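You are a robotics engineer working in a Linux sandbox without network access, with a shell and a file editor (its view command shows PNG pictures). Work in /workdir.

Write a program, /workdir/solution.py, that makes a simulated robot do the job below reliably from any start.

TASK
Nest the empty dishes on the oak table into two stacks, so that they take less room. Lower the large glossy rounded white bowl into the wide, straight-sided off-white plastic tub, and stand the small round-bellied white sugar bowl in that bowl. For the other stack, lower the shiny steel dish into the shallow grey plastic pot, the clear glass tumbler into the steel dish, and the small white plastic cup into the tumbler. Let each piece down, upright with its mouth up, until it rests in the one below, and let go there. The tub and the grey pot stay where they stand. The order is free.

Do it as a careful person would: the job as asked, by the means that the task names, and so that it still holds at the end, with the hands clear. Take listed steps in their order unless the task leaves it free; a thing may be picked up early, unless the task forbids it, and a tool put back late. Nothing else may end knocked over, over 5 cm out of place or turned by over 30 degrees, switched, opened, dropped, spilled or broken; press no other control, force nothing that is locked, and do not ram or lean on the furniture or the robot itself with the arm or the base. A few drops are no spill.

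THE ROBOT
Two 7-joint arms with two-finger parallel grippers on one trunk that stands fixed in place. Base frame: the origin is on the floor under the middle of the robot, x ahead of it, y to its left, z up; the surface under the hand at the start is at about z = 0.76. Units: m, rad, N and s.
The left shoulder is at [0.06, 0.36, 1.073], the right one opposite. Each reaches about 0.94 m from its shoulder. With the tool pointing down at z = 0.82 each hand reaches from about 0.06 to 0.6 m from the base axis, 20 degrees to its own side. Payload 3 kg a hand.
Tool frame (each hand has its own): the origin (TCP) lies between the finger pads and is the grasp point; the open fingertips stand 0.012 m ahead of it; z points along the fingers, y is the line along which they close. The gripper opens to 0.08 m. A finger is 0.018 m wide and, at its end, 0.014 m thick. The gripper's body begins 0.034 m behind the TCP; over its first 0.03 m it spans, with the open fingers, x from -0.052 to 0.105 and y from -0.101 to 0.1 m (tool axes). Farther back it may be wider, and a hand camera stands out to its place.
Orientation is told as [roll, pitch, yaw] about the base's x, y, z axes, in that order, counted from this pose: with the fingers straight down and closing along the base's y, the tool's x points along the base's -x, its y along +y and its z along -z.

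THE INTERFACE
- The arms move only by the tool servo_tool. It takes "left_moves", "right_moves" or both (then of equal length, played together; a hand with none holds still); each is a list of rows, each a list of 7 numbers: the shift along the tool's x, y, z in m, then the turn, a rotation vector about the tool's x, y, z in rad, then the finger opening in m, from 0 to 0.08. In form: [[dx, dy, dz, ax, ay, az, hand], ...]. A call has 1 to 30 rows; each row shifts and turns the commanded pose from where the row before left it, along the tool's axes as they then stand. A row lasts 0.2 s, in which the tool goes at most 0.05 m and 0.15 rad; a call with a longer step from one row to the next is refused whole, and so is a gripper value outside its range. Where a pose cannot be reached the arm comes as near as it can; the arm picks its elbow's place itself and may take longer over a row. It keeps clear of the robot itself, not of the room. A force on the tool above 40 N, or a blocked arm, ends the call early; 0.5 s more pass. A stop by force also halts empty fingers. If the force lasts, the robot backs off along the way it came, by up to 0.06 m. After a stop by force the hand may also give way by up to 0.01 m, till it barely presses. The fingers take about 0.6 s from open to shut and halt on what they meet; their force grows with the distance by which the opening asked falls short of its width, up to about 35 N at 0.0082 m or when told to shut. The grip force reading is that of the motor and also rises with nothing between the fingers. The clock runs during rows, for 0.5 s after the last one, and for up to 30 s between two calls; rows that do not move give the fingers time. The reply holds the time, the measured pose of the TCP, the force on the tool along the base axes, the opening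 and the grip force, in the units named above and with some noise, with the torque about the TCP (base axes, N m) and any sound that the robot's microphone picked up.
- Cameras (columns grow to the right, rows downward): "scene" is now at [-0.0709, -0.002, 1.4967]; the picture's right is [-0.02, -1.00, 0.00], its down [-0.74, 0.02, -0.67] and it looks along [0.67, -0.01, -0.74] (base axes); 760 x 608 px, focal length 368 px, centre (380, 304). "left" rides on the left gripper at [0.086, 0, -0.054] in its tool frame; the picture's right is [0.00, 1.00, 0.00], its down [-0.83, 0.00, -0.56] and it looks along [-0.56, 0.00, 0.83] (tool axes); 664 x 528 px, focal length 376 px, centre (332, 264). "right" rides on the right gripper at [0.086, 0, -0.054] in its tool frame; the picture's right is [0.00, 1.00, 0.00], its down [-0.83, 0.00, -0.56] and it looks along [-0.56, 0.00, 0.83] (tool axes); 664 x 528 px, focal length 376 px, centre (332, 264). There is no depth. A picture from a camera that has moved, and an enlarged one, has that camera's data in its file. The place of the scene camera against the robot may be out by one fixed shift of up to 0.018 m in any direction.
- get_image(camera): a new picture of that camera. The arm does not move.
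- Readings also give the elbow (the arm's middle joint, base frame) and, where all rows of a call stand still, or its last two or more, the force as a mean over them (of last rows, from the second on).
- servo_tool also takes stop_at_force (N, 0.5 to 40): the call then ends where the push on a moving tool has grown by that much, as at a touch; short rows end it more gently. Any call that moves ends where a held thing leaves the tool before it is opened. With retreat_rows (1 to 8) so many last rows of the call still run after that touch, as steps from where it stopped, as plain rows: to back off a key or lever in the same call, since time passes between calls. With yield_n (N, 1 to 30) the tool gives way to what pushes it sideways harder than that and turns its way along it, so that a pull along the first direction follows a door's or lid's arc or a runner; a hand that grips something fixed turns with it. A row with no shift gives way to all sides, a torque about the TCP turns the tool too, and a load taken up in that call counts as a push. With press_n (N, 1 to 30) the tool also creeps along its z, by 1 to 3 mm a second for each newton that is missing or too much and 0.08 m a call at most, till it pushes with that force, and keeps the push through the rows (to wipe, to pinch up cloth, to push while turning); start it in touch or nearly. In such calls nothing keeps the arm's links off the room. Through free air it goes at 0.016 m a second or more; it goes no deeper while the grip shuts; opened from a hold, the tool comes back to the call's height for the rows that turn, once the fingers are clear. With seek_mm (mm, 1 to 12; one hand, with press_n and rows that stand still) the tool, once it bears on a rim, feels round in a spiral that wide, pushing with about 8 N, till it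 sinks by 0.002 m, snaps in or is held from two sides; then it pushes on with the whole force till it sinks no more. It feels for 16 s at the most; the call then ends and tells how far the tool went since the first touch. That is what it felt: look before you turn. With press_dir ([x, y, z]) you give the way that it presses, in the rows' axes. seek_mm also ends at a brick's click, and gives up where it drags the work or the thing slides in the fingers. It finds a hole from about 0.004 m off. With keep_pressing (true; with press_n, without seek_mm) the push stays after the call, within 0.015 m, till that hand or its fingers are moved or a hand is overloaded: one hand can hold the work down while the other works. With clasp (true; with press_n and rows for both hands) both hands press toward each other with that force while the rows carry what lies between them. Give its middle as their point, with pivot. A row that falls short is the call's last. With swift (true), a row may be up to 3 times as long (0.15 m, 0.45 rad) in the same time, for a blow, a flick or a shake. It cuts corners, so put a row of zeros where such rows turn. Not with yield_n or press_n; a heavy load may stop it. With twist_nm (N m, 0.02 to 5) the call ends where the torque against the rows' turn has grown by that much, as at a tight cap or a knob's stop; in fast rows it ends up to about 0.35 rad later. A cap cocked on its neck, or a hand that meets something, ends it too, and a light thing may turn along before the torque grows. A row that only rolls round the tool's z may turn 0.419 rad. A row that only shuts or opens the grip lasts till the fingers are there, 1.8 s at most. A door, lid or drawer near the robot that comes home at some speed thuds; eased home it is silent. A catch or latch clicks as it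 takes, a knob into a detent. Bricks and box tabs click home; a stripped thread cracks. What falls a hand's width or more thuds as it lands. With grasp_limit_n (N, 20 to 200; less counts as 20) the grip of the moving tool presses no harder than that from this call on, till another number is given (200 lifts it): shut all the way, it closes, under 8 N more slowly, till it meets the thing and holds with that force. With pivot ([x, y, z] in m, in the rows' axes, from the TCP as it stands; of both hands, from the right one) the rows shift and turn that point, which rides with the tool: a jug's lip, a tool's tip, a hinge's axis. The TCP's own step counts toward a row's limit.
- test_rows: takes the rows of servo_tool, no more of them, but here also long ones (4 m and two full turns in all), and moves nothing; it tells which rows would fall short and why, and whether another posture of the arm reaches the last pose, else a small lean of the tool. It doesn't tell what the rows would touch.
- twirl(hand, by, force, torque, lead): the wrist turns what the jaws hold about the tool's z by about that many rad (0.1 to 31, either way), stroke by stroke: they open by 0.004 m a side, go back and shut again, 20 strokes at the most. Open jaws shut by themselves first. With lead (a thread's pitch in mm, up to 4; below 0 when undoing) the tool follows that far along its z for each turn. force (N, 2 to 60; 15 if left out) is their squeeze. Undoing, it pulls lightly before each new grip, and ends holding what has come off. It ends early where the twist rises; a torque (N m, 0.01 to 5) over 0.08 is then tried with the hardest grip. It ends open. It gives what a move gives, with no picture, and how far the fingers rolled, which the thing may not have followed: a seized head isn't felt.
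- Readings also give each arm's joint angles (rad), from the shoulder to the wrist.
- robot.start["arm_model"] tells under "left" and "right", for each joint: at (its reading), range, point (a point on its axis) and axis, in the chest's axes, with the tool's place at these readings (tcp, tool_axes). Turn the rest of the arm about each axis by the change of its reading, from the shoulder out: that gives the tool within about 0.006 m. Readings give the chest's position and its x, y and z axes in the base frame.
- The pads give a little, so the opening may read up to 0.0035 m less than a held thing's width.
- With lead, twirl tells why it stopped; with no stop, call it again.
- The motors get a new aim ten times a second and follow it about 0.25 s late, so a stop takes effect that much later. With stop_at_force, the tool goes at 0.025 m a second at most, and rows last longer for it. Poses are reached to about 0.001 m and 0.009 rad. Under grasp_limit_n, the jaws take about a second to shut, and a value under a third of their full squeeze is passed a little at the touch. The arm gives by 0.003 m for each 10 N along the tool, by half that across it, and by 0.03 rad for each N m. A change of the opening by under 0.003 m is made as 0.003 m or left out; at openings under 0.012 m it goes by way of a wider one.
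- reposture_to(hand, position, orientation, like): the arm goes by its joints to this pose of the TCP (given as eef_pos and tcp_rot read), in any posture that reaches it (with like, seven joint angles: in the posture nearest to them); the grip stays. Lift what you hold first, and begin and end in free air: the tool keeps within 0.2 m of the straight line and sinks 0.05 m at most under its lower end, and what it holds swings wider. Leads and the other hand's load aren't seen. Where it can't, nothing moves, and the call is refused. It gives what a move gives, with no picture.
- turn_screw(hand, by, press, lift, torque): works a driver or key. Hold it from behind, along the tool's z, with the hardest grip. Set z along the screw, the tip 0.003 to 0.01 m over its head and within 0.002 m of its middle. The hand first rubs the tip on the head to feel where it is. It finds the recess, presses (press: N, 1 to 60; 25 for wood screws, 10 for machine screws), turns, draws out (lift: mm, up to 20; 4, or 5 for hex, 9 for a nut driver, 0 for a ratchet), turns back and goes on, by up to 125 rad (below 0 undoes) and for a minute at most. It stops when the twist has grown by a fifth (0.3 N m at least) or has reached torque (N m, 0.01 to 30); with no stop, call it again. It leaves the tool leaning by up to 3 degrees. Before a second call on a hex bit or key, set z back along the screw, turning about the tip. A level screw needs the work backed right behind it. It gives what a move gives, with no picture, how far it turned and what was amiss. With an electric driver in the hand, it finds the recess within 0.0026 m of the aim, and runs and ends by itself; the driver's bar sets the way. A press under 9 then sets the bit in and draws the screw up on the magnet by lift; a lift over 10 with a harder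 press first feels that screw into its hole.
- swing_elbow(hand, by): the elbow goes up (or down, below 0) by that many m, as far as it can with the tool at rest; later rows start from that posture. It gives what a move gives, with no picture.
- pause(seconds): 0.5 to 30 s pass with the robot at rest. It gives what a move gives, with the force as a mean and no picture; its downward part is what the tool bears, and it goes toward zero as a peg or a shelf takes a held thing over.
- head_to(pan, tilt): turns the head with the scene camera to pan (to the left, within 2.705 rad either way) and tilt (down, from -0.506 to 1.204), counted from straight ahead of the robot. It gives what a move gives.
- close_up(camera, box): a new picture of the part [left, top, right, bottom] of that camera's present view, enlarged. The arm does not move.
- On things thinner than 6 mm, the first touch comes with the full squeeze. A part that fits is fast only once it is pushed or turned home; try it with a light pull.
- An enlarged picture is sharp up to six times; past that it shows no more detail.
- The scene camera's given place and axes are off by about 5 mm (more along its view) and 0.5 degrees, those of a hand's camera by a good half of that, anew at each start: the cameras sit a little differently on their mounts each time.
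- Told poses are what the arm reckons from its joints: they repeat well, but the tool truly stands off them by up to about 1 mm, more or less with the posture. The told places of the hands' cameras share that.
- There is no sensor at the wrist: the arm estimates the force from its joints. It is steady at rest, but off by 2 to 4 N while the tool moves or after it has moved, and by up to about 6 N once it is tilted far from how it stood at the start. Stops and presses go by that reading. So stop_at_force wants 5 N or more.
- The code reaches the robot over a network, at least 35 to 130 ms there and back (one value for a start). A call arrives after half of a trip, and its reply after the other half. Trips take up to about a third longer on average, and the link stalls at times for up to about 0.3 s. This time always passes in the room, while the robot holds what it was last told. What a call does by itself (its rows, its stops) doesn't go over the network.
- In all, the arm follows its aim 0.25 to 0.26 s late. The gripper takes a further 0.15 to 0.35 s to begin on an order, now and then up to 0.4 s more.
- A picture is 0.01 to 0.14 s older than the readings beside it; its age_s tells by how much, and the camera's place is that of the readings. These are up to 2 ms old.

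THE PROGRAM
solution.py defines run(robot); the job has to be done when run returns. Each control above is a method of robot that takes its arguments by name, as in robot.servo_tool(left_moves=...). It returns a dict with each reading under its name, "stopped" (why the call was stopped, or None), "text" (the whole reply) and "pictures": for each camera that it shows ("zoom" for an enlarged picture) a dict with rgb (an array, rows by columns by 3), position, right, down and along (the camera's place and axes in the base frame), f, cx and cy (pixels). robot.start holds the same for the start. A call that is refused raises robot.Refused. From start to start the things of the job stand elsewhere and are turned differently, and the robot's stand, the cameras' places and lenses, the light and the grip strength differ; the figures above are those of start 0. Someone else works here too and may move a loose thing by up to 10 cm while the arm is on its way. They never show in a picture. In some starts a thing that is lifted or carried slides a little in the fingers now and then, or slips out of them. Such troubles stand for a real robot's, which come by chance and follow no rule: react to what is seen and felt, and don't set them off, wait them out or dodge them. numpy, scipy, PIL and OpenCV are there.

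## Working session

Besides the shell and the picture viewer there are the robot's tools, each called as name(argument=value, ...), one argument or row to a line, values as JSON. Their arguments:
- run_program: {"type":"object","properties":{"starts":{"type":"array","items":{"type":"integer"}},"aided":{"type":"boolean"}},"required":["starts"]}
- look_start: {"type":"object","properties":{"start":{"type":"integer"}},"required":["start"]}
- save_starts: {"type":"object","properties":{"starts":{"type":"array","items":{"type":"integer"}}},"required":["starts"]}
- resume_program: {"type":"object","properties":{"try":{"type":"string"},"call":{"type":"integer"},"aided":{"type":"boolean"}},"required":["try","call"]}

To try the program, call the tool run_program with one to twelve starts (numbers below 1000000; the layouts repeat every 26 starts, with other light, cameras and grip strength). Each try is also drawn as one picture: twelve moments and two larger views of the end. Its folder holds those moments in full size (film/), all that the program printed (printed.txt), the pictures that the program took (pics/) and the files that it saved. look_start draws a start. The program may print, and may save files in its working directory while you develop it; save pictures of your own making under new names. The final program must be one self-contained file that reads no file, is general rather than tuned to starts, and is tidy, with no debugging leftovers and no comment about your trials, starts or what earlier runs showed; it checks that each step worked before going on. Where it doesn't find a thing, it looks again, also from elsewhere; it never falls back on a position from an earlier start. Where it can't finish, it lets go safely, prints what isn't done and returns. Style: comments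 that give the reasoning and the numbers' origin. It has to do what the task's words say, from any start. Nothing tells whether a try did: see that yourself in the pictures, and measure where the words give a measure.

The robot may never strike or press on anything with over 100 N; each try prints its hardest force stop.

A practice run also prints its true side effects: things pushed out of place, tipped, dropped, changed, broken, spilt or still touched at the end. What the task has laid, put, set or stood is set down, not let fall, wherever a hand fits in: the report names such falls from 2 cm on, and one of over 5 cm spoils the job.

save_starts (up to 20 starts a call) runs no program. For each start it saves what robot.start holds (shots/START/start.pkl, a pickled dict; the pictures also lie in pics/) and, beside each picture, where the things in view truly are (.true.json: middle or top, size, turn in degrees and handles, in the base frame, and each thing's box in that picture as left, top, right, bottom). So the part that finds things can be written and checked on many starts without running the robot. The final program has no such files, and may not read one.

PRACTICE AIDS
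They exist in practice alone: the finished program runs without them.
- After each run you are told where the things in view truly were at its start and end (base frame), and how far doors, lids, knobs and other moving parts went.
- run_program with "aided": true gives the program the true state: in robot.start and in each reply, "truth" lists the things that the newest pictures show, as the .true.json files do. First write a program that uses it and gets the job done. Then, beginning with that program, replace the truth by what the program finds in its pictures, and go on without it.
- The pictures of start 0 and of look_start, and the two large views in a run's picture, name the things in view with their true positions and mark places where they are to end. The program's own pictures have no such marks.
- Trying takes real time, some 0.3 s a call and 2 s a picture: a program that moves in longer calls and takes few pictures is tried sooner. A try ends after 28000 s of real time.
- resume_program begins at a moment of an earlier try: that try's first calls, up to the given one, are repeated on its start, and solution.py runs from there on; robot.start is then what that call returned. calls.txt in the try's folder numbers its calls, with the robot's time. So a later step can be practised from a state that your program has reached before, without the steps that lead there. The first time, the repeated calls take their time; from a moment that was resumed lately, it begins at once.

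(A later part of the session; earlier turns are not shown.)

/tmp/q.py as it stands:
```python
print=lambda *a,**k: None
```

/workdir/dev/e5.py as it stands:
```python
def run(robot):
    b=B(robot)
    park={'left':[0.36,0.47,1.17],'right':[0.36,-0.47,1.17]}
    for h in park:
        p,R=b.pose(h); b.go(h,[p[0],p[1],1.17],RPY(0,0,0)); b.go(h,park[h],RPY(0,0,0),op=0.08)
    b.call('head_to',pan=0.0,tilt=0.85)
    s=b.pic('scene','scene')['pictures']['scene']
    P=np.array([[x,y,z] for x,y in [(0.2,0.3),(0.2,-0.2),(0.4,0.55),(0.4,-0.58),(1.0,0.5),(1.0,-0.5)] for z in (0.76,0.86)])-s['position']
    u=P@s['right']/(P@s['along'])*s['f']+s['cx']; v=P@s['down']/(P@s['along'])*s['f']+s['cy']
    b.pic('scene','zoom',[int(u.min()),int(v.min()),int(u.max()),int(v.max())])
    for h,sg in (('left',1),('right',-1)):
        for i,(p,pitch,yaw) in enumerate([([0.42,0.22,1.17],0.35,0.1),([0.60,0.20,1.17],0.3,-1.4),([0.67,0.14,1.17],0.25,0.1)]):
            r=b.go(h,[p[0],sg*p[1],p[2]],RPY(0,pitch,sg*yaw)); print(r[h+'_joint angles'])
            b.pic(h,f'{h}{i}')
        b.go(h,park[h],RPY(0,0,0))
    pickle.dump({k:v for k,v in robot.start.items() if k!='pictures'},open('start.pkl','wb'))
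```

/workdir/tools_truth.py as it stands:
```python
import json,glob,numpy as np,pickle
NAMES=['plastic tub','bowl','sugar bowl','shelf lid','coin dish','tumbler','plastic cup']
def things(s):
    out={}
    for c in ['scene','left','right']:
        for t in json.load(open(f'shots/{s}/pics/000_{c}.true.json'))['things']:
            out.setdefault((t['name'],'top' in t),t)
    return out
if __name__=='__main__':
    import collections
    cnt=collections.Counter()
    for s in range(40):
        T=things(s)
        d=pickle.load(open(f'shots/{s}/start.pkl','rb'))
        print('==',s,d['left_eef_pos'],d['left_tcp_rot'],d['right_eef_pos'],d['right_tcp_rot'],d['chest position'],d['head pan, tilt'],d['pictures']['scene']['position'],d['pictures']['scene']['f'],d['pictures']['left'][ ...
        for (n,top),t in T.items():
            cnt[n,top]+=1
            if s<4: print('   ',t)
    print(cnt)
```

run_program(
  starts=[111,112,114,121,124,125,128,126],
  aided=true,
)

```text
start 111: the program ran to its end; ended at 33 s after 21 calls; force stops 0; side effects: none; picture: runs/008_start111/film.png
truly, at the start (base frame, m): bowl middle [0.551, -0.209, 0.805], turned 91.0 degrees; white tub top [0.479, -0.39, 0.763], turned -90.0 degrees; sugar bowl middle [0.767, -0.084, 0.792], turned 145.0 degrees; desk bowl top [0.551, -0.209, 0.764], turned 91.0 degrees; coin dish middle [0.689, 0.09, 0.778], turned 170.0 degrees; shelf lid top [0.509, 0.07, 0.764], turned -87.0 degrees; tumbler middle [0.344, 0.339, 0.806], turned -138.0 degrees; coin dish top [0.689, 0.09, 0.762], turned 170.0 degrees; plastic cup middle [0.474, 0.196, 0.805], turned -24.0 degrees; big carton left flap middle [0.8, -0.476, 1.035], turned to 140.8 degrees (shut 0.0, open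 260.0); cleaner bottle middle [0.711, -0.251, 0.84], turned -80.0 degrees; silver tinsel bag middle [0.694, -0.364, 0.817]; small speaker middle [0.62, -0.458, 0.815], turned -90.0 degrees; plastic tub middle [0.479, -0.39, 0.798], turned -90.0 degrees; screwdriver middle [0.347, -0.265, 0.768], turned -86.0 degrees; ink pad holder middle [0.91, -0.4, 0.802], turned -90.0 degrees
truly, at the end (base frame, m): bowl middle [0.551, -0.209, 0.805], turned 91.0 degrees; white tub top [0.479, -0.39, 0.763], turned -90.0 degrees; sugar bowl middle [0.767, -0.084, 0.792], turned 145.0 degrees; desk bowl top [0.551, -0.209, 0.764], turned 91.0 degrees; coin dish middle [0.689, 0.09, 0.778], turned 170.0 degrees; shelf lid top [0.509, 0.07, 0.764], turned -87.0 degrees; tumbler middle [0.344, 0.339, 0.806], turned -138.0 degrees; coin dish top [0.689, 0.09, 0.762], turned 170.0 degrees; plastic cup middle [0.474, 0.196, 0.805], turned -24.0 degrees; plastic tub middle [0.479, -0.39, 0.798], turned -90.0 degrees; small speaker middle [0.62, -0.458, 0.815], turned -90.0 degrees
truly, parts that move: big carton left flap turns from 0 (shut) to 260 (open) degrees: 140.8 at the start, 140.8 to 140.8 on the way, 140.8 at the end

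start 112: the program ran to its end; ended at 32 s after 21 calls; force stops 0; side effects: none; picture: runs/008_start112/film.png
truly, at the start (base frame, m): bowl middle [0.585, -0.134, 0.805], turned 3.0 degrees; white tub top [0.529, -0.44, 0.763], turned -90.0 degrees; sugar bowl middle [0.8, -0.133, 0.792], turned 134.0 degrees; desk bowl top [0.585, -0.134, 0.764], turned 3.0 degrees; coin dish middle [0.826, 0.29, 0.778], turned 16.0 degrees; shelf lid top [0.837, 0.063, 0.764], turned -7.0 degrees; tumbler middle [0.426, 0.15, 0.806], turned 151.0 degrees; coin dish top [0.826, 0.29, 0.762], turned 16.0 degrees; plastic cup middle [0.656, 0.011, 0.805], turned -122.0 degrees; shelf tumbler top [0.426, 0.15, 0.772], turned 151.0 degrees; screwdriver middle [0.397, -0.315, 0.768], turned -86.0 degrees; cleaner bottle middle [0.761, -0.301, 0.84], turned -80.0 degrees; paper sheet middle [0.393, -0.241, 0.76], its own corners [[0.31, -0.393, 0.76], [0.49, -0.385, 0.76], [0.477, -0.089, 0.764], [0.297, -0.096, 0.76]], 100% lying open
truly, at the end (base frame, m): bowl middle [0.585, -0.134, 0.805], turned 3.0 degrees; white tub top [0.529, -0.44, 0.763], turned -90.0 degrees; sugar bowl middle [0.8, -0.133, 0.792], turned 134.0 degrees; desk bowl top [0.585, -0.134, 0.764], turned 3.0 degrees; coin dish middle [0.826, 0.29, 0.778], turned 16.0 degrees; shelf lid top [0.837, 0.063, 0.764], turned -7.0 degrees; tumbler middle [0.426, 0.15, 0.806], turned 151.0 degrees; coin dish top [0.826, 0.29, 0.762], turned 16.0 degrees; plastic cup middle [0.656, 0.011, 0.805], turned -122.0 degrees; plastic tub middle [0.529, -0.44, 0.798], turned -90.0 degrees; screwdriver middle [0.397, -0.315, 0.768], turned -86.0 degrees
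truly, parts that move: big carton left flap turns from 0 (shut) to 260 (open) degrees: 140.8 at the start, 140.8 to 140.8 on the way, 140.8 at the end

start 114: the program crashed; ended at 0 s after 1 calls; force stops 0; side effects: none; picture: runs/008_start114/film.png
truly, at the start (base frame, m): bowl middle [0.544, -0.193, 0.805], turned 177.0 degrees; white tub top [0.479, -0.49, 0.763], turned -90.0 degrees; sugar bowl middle [0.78, -0.088, 0.792], turned -11.0 degrees; desk bowl top [0.544, -0.193, 0.764], turned 177.0 degrees; coin dish middle [0.717, 0.055, 0.778], turned -125.0 degrees; shelf lid top [0.552, 0.002, 0.764], turned 81.0 degrees; tumbler middle [0.415, 0.092, 0.806], turned -13.0 degrees; coin dish top [0.717, 0.055, 0.762], turned -125.0 degrees; plastic cup middle [0.3, -0.074, 0.805], turned 170.0 degrees; cleaner bottle middle [0.711, -0.351, 0.84], turned -80.0 degrees; silver tinsel bag middle [0.694, -0.464, 0.817]; big carton left flap middle [0.8, -0.576, 1.035], turned to 140.8 degrees (shut 0.0, open 260.0); plastic tub middle [0.479, -0.49, 0.798], turned -90.0 degrees; small speaker middle [0.62, -0.558, 0.815], turned -90.0 degrees; screwdriver middle [0.347, -0.365, 0.768], turned -86.0 degrees; paper sheet middle [0.343, -0.291, 0.76], its own corners [[0.26, -0.443, 0.76], [0.44, -0.435, 0.76], [0.427, -0.139, 0.764], [0.247, -0.146, 0.76]], 100% lying open
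truly, at the end (base frame, m): bowl middle [0.544, -0.193, 0.805], turned 177.0 degrees; white tub top [0.479, -0.49, 0.763], turned -90.0 degrees; sugar bowl middle [0.78, -0.088, 0.792], turned -11.0 degrees; desk bowl top [0.544, -0.193, 0.764], turned 177.0 degrees; coin dish middle [0.717, 0.055, 0.778], turned -125.0 degrees; shelf lid top [0.552, 0.002, 0.764], turned 81.0 degrees; tumbler middle [0.415, 0.092, 0.806], turned -13.0 degrees; coin dish top [0.717, 0.055, 0.762], turned -125.0 degrees; plastic cup middle [0.3, -0.074, 0.805], turned 170.0 degrees; cleaner bottle middle [0.711, -0.351, 0.84], turned -80.0 degrees; silver tinsel bag middle [0.694, -0.464, 0.817]; big carton left flap middle [0.8, -0.576, 1.035], turned to 140.8 degrees (shut 0.0, open 260.0); plastic tub middle [0.479, -0.49, 0.798], turned -90.0 degrees; small speaker middle [0.62, -0.558, 0.815], turned -90.0 degrees; screwdriver middle [0.347, -0.365, 0.768], turned -86.0 degrees; paper sheet middle [0.343, -0.291, 0.76], its own corners [[0.26, -0.443, 0.76], [0.44, -0.435, 0.76], [0.427, -0.139, 0.764], [0.247, -0.146, 0.76]], 100% lying open
truly, parts that move: big carton left flap turns from 0 (shut) to 260 (open) degrees: 140.8 at the start, 140.8 to 140.8 on the way, 140.8 at the end
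Traceback (most recent call last):
  File "solution.py", line 48, in run
    p,R=b.pose(h); b.go(h,[p[0],p[1],1.17],RPY(0,0,0)); b.go(h,park[h],RPY(0,0,0),op=0.08)
                   ~~~~^^^^^^^^^^^^^^^^^^^^^^^^^^^^^^^
  File "solution.py", line 25, in go
    r=s.call('servo_tool',**{h+'_moves':rows[i:i+30]},**k)
  File "solution.py", line 18, in call
    r=getattr(s.r,name)(**k); s.last.update(r); return r
Refused: 0.0802 is not a number from 0 to 0.08

start 121: the program ran to its end; ended at 32 s after 21 calls; force stops 0; side effects: none; picture: runs/008_start121/film.png
truly, at the start (base frame, m): bowl middle [0.55, -0.13, 0.805], turned -90.0 degrees; white tub top [0.479, -0.39, 0.763], turned -90.0 degrees; sugar bowl middle [0.89, -0.103, 0.792], turned -155.0 degrees; desk bowl top [0.55, -0.13, 0.764], turned -90.0 degrees; coin dish middle [0.648, 0.264, 0.778], turned -112.0 degrees; shelf lid top [0.447, 0.187, 0.764], turned -29.0 degrees; tumbler middle [0.493, 0.375, 0.806], turned -165.0 degrees; coin dish top [0.648, 0.264, 0.762], turned -112.0 degrees; plastic cup middle [0.576, 0.048, 0.805], turned -141.0 degrees; shelf tumbler top [0.493, 0.375, 0.772], turned -165.0 degrees; cleaner bottle middle [0.711, -0.251, 0.84], turned -80.0 degrees; big carton left flap middle [0.8, -0.476, 1.035], turned to 140.8 degrees (shut 0.0, open 260.0); silver tinsel bag middle [0.694, -0.364, 0.817]; small speaker middle [0.62, -0.458, 0.815], turned -90.0 degrees; plastic pot middle [0.447, 0.187, 0.78], turned -29.0 degrees; plastic tub middle [0.479, -0.39, 0.798], turned -90.0 degrees
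truly, at the end (base frame, m): bowl middle [0.55, -0.13, 0.805], turned -90.0 degrees; white tub top [0.479, -0.39, 0.763], turned -90.0 degrees; sugar bowl middle [0.89, -0.103, 0.792], turned -155.0 degrees; desk bowl top [0.55, -0.13, 0.764], turned -90.0 degrees; coin dish middle [0.648, 0.264, 0.778], turned -112.0 degrees; shelf lid top [0.447, 0.187, 0.764], turned -29.0 degrees; tumbler middle [0.493, 0.375, 0.806], turned -165.0 degrees; coin dish top [0.648, 0.264, 0.762], turned -112.0 degrees; plastic cup middle [0.576, 0.048, 0.805], turned -141.0 degrees; plastic tub middle [0.479, -0.39, 0.798], turned -90.0 degrees; small speaker middle [0.62, -0.458, 0.815], turned -90.0 degrees
truly, parts that move: big carton left flap turns from 0 (shut) to 260 (open) degrees: 140.8 at the start, 140.8 to 140.8 on the way, 140.8 at the end

start 124: the program ran to its end; ended at 34 s after 21 calls; force stops 0; side effects: none; picture: runs/008_start124/film.png
truly, at the start (base frame, m): bowl middle [0.5, -0.165, 0.805], turned 72.0 degrees; white tub top [0.429, -0.39, 0.763], turned -90.0 degrees; sugar bowl middle [0.798, -0.185, 0.792], turned -83.0 degrees; desk bowl top [0.5, -0.165, 0.764], turned 72.0 degrees; coin dish middle [0.651, 0.24, 0.778], turned -96.0 degrees; shelf lid top [0.609, 0.032, 0.764], turned -101.0 degrees; tumbler middle [0.511, 0.184, 0.806], turned 54.0 degrees; coin dish top [0.651, 0.24, 0.762], turned -96.0 degrees; plastic cup middle [0.386, 0.036, 0.805], turned -102.0 degrees; shelf tumbler top [0.511, 0.184, 0.772], turned 54.0 degrees; big carton left flap middle [0.75, -0.476, 1.035], turned to 140.8 degrees (shut 0.0, open 260.0); cleaner bottle middle [0.661, -0.251, 0.84], turned -80.0 degrees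; silver tinsel bag middle [0.644, -0.364, 0.817]; small speaker middle [0.57, -0.458, 0.815], turned -90.0 degrees; plastic tub middle [0.429, -0.39, 0.798], turned -90.0 degrees; plastic pot middle [0.609, 0.032, 0.78], turned -101.0 degrees
truly, at the end (base frame, m): bowl middle [0.5, -0.165, 0.805], turned 72.0 degrees; white tub top [0.429, -0.39, 0.763], turned -90.0 degrees; sugar bowl middle [0.798, -0.185, 0.792], turned -83.0 degrees; desk bowl top [0.5, -0.165, 0.764], turned 72.0 degrees; coin dish middle [0.651, 0.24, 0.778], turned -96.0 degrees; shelf lid top [0.609, 0.032, 0.764], turned -101.0 degrees; tumbler middle [0.511, 0.184, 0.806], turned 54.0 degrees; coin dish top [0.651, 0.24, 0.762], turned -96.0 degrees; plastic cup middle [0.386, 0.036, 0.805], turned -102.0 degrees; shelf tumbler top [0.511, 0.184, 0.772], turned 54.0 degrees; plastic tub middle [0.429, -0.39, 0.798], turned -90.0 degrees; big carton left flap middle [0.75, -0.476, 1.035], turned to 140.8 degrees (shut 0.0, open 260.0); small speaker middle [0.57, -0.458, 0.815], turned -90.0 degrees
truly, parts that move: big carton left flap turns from 0 (shut) to 260 (open) degrees: 140.8 at the start, 140.8 to 140.8 on the way, 140.8 at the end

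start 125: the program ran to its end; ended at 34 s after 21 calls; force stops 0; side effects: none; picture: runs/008_start125/film.png
truly, at the start (base frame, m): bowl middle [0.772, -0.15, 0.805], turned -96.0 degrees; white tub top [0.529, -0.44, 0.763], turned -90.0 degrees; sugar bowl middle [0.879, 0.016, 0.792], turned 177.0 degrees; desk bowl top [0.772, -0.15, 0.764], turned -96.0 degrees; coin dish middle [0.587, 0.172, 0.778], turned 96.0 degrees; shelf lid top [0.568, 0.006, 0.764], turned -102.0 degrees; tumbler middle [0.377, 0.321, 0.806], turned -108.0 degrees; coin dish top [0.587, 0.172, 0.762], turned 96.0 degrees; plastic cup middle [0.351, 0.175, 0.805], turned -89.0 degrees; shelf tumbler top [0.377, 0.321, 0.772], turned -108.0 degrees; cleaner bottle middle [0.761, -0.301, 0.84], turned -80.0 degrees; silver tinsel bag middle [0.744, -0.414, 0.817]; big carton left flap middle [0.85, -0.526, 1.035], turned to 140.8 degrees (shut 0.0, open 260.0); plastic tub middle [0.529, -0.44, 0.798], turned -90.0 degrees; plastic pot middle [0.568, 0.006, 0.78], turned -102.0 degrees; small speaker middle [0.67, -0.508, 0.815], turned -90.0 degrees
truly, at the end (base frame, m): bowl middle [0.772, -0.15, 0.805], turned -96.0 degrees; white tub top [0.529, -0.44, 0.763], turned -90.0 degrees; sugar bowl middle [0.879, 0.016, 0.792], turned 177.0 degrees; desk bowl top [0.772, -0.15, 0.764], turned -96.0 degrees; coin dish middle [0.587, 0.172, 0.778], turned 96.0 degrees; shelf lid top [0.568, 0.006, 0.764], turned -102.0 degrees; tumbler middle [0.377, 0.321, 0.806], turned -108.0 degrees; coin dish top [0.587, 0.172, 0.762], turned 96.0 degrees; plastic cup middle [0.351, 0.175, 0.805], turned -89.0 degrees; plastic tub middle [0.529, -0.44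, 0.798], turned -90.0 degrees; screwdriver middle [0.397, -0.315, 0.768], turned -86.0 degrees
truly, parts that move: big carton left flap turns from 0 (shut) to 260 (open) degrees: 140.8 at the start, 140.8 to 140.8 on the way, 140.8 at the end

start 128: the program ran to its end; ended at 32 s after 21 calls; force stops 0; side effects: none; picture: runs/008_start128/film.png
truly, at the start (base frame, m): bowl middle [0.55, -0.23, 0.805], turned -90.0 degrees; white tub top [0.479, -0.49, 0.763], turned -90.0 degrees; sugar bowl middle [0.879, -0.241, 0.792], turned -132.0 degrees; desk bowl top [0.55, -0.23, 0.764], turned -90.0 degrees; coin dish middle [0.627, 0.239, 0.778], turned -145.0 degrees; shelf lid top [0.537, -0.061, 0.764], turned 91.0 degrees; tumbler middle [0.296, 0.227, 0.806], turned -5.0 degrees; coin dish top [0.627, 0.239, 0.762], turned -145.0 degrees; plastic cup middle [0.314, -0.009, 0.805], turned -63.0 degrees; cleaner bottle middle [0.711, -0.351, 0.84], turned -80.0 degrees; silver tinsel bag middle [0.694, -0.464, 0.817]; big carton left flap middle [0.8, -0.576, 1.035], turned to 140.8 degrees (shut 0.0, open 260.0); plastic tub middle [0.479, -0.49, 0.798], turned -90.0 degrees; small speaker middle [0.62, -0.558, 0.815], turned -90.0 degrees; screwdriver middle [0.347, -0.365, 0.768], turned -86.0 degrees; plastic pot middle [0.537, -0.061, 0.78], turned 91.0 degrees
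truly, at the end (base frame, m): bowl middle [0.55, -0.23, 0.805], turned -90.0 degrees; white tub top [0.479, -0.49, 0.763], turned -90.0 degrees; sugar bowl middle [0.879, -0.241, 0.792], turned -132.0 degrees; desk bowl top [0.55, -0.23, 0.764], turned -90.0 degrees; coin dish middle [0.627, 0.239, 0.778], turned -145.0 degrees; shelf lid top [0.537, -0.061, 0.764], turned 91.0 degrees; tumbler middle [0.296, 0.227, 0.806], turned -5.0 degrees; coin dish top [0.627, 0.239, 0.762], turned -145.0 degrees; plastic cup middle [0.314, -0.009, 0.805], turned -63.0 degrees; plastic tub middle [0.479, -0.49, 0.798], turned -90.0 degrees; screwdriver middle [0.347, -0.365, 0.768], turned -86.0 degrees; paper sheet middle [0.343, -0.291, 0.76], its own corners [[0.26, -0.443, 0.76], [0.44, -0.435, 0.76], [0.427, -0.139, 0.764], [0.247, -0.146, 0.76]], 100% lying open; small speaker middle [0.62, -0.558, 0.815], turned -90.0 degrees
truly, parts that move: big carton left flap turns from 0 (shut) to 260 (open) degrees: 140.8 at the start, 140.8 to 140.8 on the way, 140.8 at the end

start 126: the program ran to its end; ended at 33 s after 21 calls; force stops 0; side effects: none; picture: runs/008_start126/film.png
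truly, at the start (base frame, m): bowl middle [0.514, -0.094, 0.805], turned 84.0 degrees; white tub top [0.429, -0.29, 0.763], turned -90.0 degrees; sugar bowl middle [0.778, -0.129, 0.792], turned -57.0 degrees; desk bowl top [0.514, -0.094, 0.764], turned 84.0 degrees; coin dish middle [0.74, 0.424, 0.778], turned 147.0 degrees; shelf lid top [0.66, 0.208, 0.764], turned -10.0 degrees; tumbler middle [0.503, 0.2, 0.806], turned 8.0 degrees; coin dish top [0.74, 0.424, 0.762], turned 147.0 degrees; plastic cup middle [0.345, 0.319, 0.805], turned 98.0 degrees; shelf tumbler top [0.503, 0.2, 0.772], turned 8.0 degrees; big carton left flap middle [0.75, -0.376, 1.035], turned to 140.8 degrees (shut 0.0, open 260.0); cleaner bottle middle [0.661, -0.151, 0.84], turned -80.0 degrees; silver tinsel bag middle [0.644, -0.264, 0.817]; small speaker middle [0.57, -0.358, 0.815], turned -90.0 degrees; pompom bag middle [0.915, -0.165, 0.81]; ink pad holder middle [0.86, -0.3, 0.802], turned -90.0 degrees
truly, at the end (base frame, m): bowl middle [0.514, -0.094, 0.805], turned 84.0 degrees; white tub top [0.429, -0.29, 0.763], turned -90.0 degrees; sugar bowl middle [0.778, -0.129, 0.792], turned -57.0 degrees; desk bowl top [0.514, -0.094, 0.764], turned 84.0 degrees; coin dish middle [0.74, 0.424, 0.778], turned 147.0 degrees; shelf lid top [0.66, 0.208, 0.764], turned -10.0 degrees; tumbler middle [0.503, 0.2, 0.806], turned 8.0 degrees; coin dish top [0.74, 0.424, 0.762], turned 147.0 degrees; plastic cup middle [0.345, 0.319, 0.805], turned 98.0 degrees; shelf tumbler top [0.503, 0.2, 0.772], turned 8.0 degrees; big carton left flap middle [0.75, -0.376, 1.035], turned to 140.8 degrees (shut 0.0, open 260.0); small speaker middle [0.57, -0.358, 0.815], turned -90.0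 degrees; plastic tub middle [0.429, -0.29, 0.798], turned -90.0 degrees
truly, parts that move: big carton left flap turns from 0 (shut) to 260 (open) degrees: 140.8 at the start, 140.8 to 140.8 on the way, 140.8 at the end
```

```bash
cd /workdir
cat > dev/v0.py <<'E'
import cv2, numpy as np
from scipy.spatial.transform import Rotation
TABLE=0.76
SH={
 'tub':dict(prof=[(0.0755,0),(0.083,0.075)],inner=0.080,floor=0.003),
 'bowl':dict(prof=[(0.0445,0),(0.049,0.007),(0.0785,0.05),(0.084,0.09)],inner=0.080,floor=0.004),
 'sugar':dict(prof=[(0.028,0),(0.029,0.004),(0.0415,0.022),(0.0445,0.033),(0.042,0.045),(0.0365,0.057),(0.038,0.065)],inner=0.034,floor=0.004),
 'pot':dict(prof=[(0.058,0),(0.06,0.04)],inner=0.057,floor=0.004),
 'dish':dict(prof=[(0.0425,0),(0.055,0.036)],inner=0.053,floor=0.002),
 'tumbler':dict(prof=[(0.034,0),(0.04,0.092)],inner=0.0375,floor=0.012),
 'cup':dict(prof=[(0.0245,0),(0.034,0.09)],inner=0.032,floor=0.003)}
TN={'tub':('white tub',True),'bowl':('bowl',False),'sugar':('sugar bowl',False),'pot':('shelf lid',True),'dish':('coin dish',False),'tumbler':('tumbler',False),'cup':('plastic cup',False)}
import pickle,glob,sys
sys.path.insert(0,'/workdir')
from tools_truth import things
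def truth(s):
    T=things(s%26); return {k:np.array(T[v].get('centre',T[v].get('top'))[:2]) for k,v in TN.items()}
def load(f): return list(pickle.load(open(f,'rb'))['pictures'].values())[0]
def proj(p,P):
    d=P-p['position']; z=d@p['along']
    return np.stack([d@p['right']/z*p['f']+p['cx']-.5,d@p['down']/z*p['f']+p['cy']-.5],-1)
E
cat > t3.py <<'E'
import sys; sys.path.insert(0,'dev')
from v0 import *
# radial mean gradient of rectified pictures around each rim, after centring
from scipy.optimize import minimize
from scipy.ndimage import map_coordinates
tiles=[]
a=np.linspace(0,2*np.pi,120,endpoint=False); n=np.c_[np.cos(a),np.sin(a)]
for name,S in SH.items():
    R,h=S['prof'][-1]; res=[]; best=None
    for run in sorted(glob.glob('runs/00[78]*')):
        s=int(run.split('start')[1])
        if s==114: continue
        c=truth(s)[name]
        for v in ['left0','left1','left2','right0','right1','right2']:
            p=load(f'{run}/{v}.pkl')
            ring=lambda c,r: proj(p,np.concatenate([c+n*np.asarray(r)[...,None,None],np.full(np.shape(r)+(120,1),TABLE+h)],-1))
            uv=ring(c,np.array(R+0.01))
            if uv[:,0].min()<0 or uv[:,0].max()>663 or uv[:,1].min()<0 or uv[:,1].max()>365: continue
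            lab=cv2.cvtColor(p['rgb'],cv2.COLOR_RGB2LAB).astype(np.float32)
            rs=np.arange(R-0.010,R+0.008,0.00025)
            def prof(c):
                uv=ring(c,rs).astype(np.float32); im=cv2.remap(lab,uv[...,0],uv[...,1],cv2.INTER_CUBIC)
                return np.sqrt(np.linalg.norm(np.gradient(im,axis=0),axis=-1)).mean(1)
            sc=[( (prof(c+[dx,dy])**4).sum(),dx,dy) for dx in np.arange(-6,6.1,1)*1e-3 for dy in np.arange(-6,6.1,1)*1e-3]
            _,dx,dy=max(sc); o=minimize(lambda d:-(prof(c+d*1e-3)**4).sum(),[dx*1e3,dy*1e3],method='Nelder-Mead',options=dict(xatol=.05,fatol=1,initial_simplex=np.array([[0,0],[.5,0],[0,.5]])+[dx*1e3,dy*1e3]))
            res.append((prof(c+o.x*1e-3),o.x))
    m=np.mean([r[0] for r in res],0); e=np.array([r[1] for r in res])
    pk=[(round(rs[i],4),round(float(m[i]),2)) for i in range(1,len(m)-1) if m[i]>m[i-1] and m[i]>=m[i+1] and m[i]>1.15*m.min()]
    print(name,len(res),'peaks',[(float(a),b) for a,b in pk],'err rms',np.round(e.std(0),1),np.round(e.mean(0),1))
    print('   ',' '.join('%.1f:%.1f'%(rs[i]*1e3,m[i]) for i in range(12,56,2)))
E
python3 t3.py
cat > t4.py <<'E'
import sys; sys.path.insert(0,'dev')
from v0 import *
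tiles=[]
for name,f,tn in [('dish','005_start3/coindish_side','coin dish'),('sugar','005_start3/sugarbowl_side','sugar bowl'),('bowl','005_start3/bowl_side','bowl'),('tub','005_start3/plastictub_side','plastic tub'),('tumbler','004_start0/tumbler_side','tumbler'),('cup','004_start0/plasticcup_side','plastic cup')]:
    d=pickle.load(open(f'runs/{f}.pkl','rb')); p=d['pictures']['zoom']
    c=np.array([t for t in d['truth'] if t['name']==tn and 'centre' in t][0]['centre'])
    prof=np.array(SH[name]['prof']); H=prof[-1,1]
    zs=np.unique(np.r_[np.linspace(0,H,25),prof[:,1]]); rs=np.interp(zs,prof[:,1],prof[:,0])
    a=np.linspace(0,2*np.pi,120)
    lab=cv2.GaussianBlur(cv2.cvtColor(p['rgb'],cv2.COLOR_RGB2LAB).astype(np.float32),(0,0),1)
    g=np.sqrt(np.sqrt((cv2.Sobel(lab,-1,1,0)**2+cv2.Sobel(lab,-1,0,1)**2).sum(-1)))
    P=np.stack([rs[:,None]*np.cos(a),rs[:,None]*np.sin(a),(zs[:,None]-H/2)+0*a],-1)
    def sil(x):
        uv=proj(p,Rotation.from_rotvec([x[2]*.01,x[3]*.01,0]).apply(P.reshape(-1,3))+c+[x[0]*1e-3,0,x[1]*1e-3]).reshape(len(zs),-1,2)
        m=np.zeros((528*2,664*2),np.uint8)
        for i in range(len(zs)-1): cv2.fillConvexPoly(m,cv2.convexHull(np.round((uv[i:i+2].reshape(-1,2)+.5)*2-.5).astype(np.int32)),1)
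        return (max(cv2.findContours(m,cv2.RETR_EXTERNAL,cv2.CHAIN_APPROX_NONE)[0],key=len)[:,0]+.5)/2-.5
    from scipy.ndimage import map_coordinates
    rng=np.random.default_rng(0); mu=np.zeros(4); sd=np.array([3,3,4,6.])
    for it in range(12):
        X=mu+sd*rng.normal(size=(60,4)); sc=[map_coordinates(g,sil(x).T[::-1],order=1).mean() for x in X]
        E=X[np.argsort(sc)[-10:]]; mu=E.mean(0); sd=0.5*sd+0.5*E.std(0)
    uv=sil(mu); x0,y0=(uv.min(0)-15).astype(int); w=int(uv[:,0].max()+15-x0); hh=int(uv[:,1].max()+15-y0); k=min(640/w,460/hh)
    im=cv2.warpAffine(p['rgb'][:,:,::-1],np.array([[k,0,-k*x0],[0,k,-k*y0]]),(640,460),flags=cv2.INTER_CUBIC)
    for q in uv[::9]: cv2.circle(im,tuple(np.round((q-[x0,y0])*k).astype(int)),1,(0,0,255),-1)
    cv2.putText(im,'%.3f mm/px'%(np.linalg.norm(c-p['position'])/p['f']/k*1e3),(5,455),0,.5,(0,255,0))
    tiles.append(im); print(name,mu.round(1))
cv2.imwrite('pics/a.png',np.vstack([np.hstack(tiles[:3]),np.hstack(tiles[3:])]))
E
python3 t4.py
```

```text
tub 5 peaks [(0.0765, 0.98), (0.0798, 1.55), (0.0828, 3.43), (0.0883, 0.93)] err rms [1.6 2.4] [0.4 0. ]
    76.0:1.0 76.5:1.0 77.0:1.0 77.5:1.0 78.0:1.0 78.5:1.1 79.0:1.3 79.5:1.5 80.0:1.5 80.5:1.6 81.0:1.6 81.5:2.1 82.0:2.9 82.5:3.4 83.0:3.3 83.5:2.6 84.0:2.1 84.5:1.5 85.0:1.2 85.5:1.1 86.0:1.0 86.5:0.9
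bowl 7 peaks [(0.0805, 1.71), (0.0833, 2.7)] err rms [3.7 2.6] [-0.5  0.7]
    77.0:0.9 77.5:1.0 78.0:1.0 78.5:1.2 79.0:1.4 79.5:1.5 80.0:1.6 80.5:1.7 81.0:1.7 81.5:1.8 82.0:1.9 82.5:2.4 83.0:2.7 83.5:2.7 84.0:2.4 84.5:2.1 85.0:1.7 85.5:1.3 86.0:1.1 86.5:1.0 87.0:0.9 87.5:0.9
sugar 16 peaks [(0.0305, 1.21), (0.0353, 3.06), (0.039, 3.04)] err rms [2.1 2.1] [-0.6 -0.6]
    31.0:1.2 31.5:1.2 32.0:1.2 32.5:1.2 33.0:1.3 33.5:1.5 34.0:1.9 34.5:2.6 35.0:3.1 35.5:2.9 36.0:2.3 36.5:1.6 37.0:1.3 37.5:1.6 38.0:2.3 38.5:2.8 39.0:3.0 39.5:2.7 40.0:2.1 40.5:1.7 41.0:1.5 41.5:1.3
pot 16 peaks [(0.0512, 0.95), (0.0595, 2.55)] err rms [2.9 3.7] [-0.3 -0.7]
    53.0:1.0 53.5:1.0 54.0:1.1 54.5:1.1 55.0:1.1 55.5:1.3 56.0:1.4 56.5:1.6 57.0:1.7 57.5:1.8 58.0:1.9 58.5:2.2 59.0:2.4 59.5:2.5 60.0:2.4 60.5:2.0 61.0:1.7 61.5:1.4 62.0:1.1 62.5:1.0 63.0:0.9 63.5:0.8
dish 16 peaks [(0.0535, 2.77), (0.0543, 2.78)] err rms [2.7 3.1] [0.  0.1]
    48.0:0.8 48.5:0.8 49.0:0.8 49.5:0.8 50.0:0.8 50.5:0.8 51.0:0.9 51.5:1.1 52.0:1.4 52.5:1.9 53.0:2.5 53.5:2.8 54.0:2.7 54.5:2.8 55.0:2.6 55.5:2.4 56.0:2.1 56.5:1.6 57.0:1.3 57.5:1.1 58.0:0.9 58.5:0.8
tumbler 12 peaks [(0.0375, 3.69), (0.0398, 3.6)] err rms [1.9 2.5] [-0.4  0. ]
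    33.0:0.9 33.5:1.0 34.0:1.0 34.5:1.1 35.0:1.3 35.5:1.5 36.0:1.7 36.5:2.4 37.0:3.3 37.5:3.7 38.0:3.3 38.5:3.1 39.0:3.0 39.5:3.5 40.0:3.5 40.5:3.0 41.0:2.3 41.5:1.7 42.0:1.3 42.5:1.1 43.0:0.9 43.5:0.9
cup 15 peaks [(0.0253, 0.98), (0.0315, 2.5), (0.0338, 2.86)] err rms [2.7 3.3] [-0.3 -1.6]
    27.0:1.1 27.5:1.2 28.0:1.2 28.5:1.4 29.0:1.5 29.5:1.7 30.0:2.1 30.5:2.3 31.0:2.4 31.5:2.5 32.0:2.4 32.5:2.3 33.0:2.5 33.5:2.8 34.0:2.8 34.5:2.5 35.0:2.2 35.5:1.8 36.0:1.4 36.5:1.1 37.0:1.0 37.5:0.9
dish [-2.6 -0.4  4.3  2.3]
sugar [-3.3 -1.  -0.7  1.8]
bowl [-1.2 -0.3 10.8 -6.5]
tub [-0.6  2.9  2.9 -4.9]
tumbler [-3.5  1.  -6.8 -4.9]
cup [-3.5 -2.  -4.3 -8.6]
```

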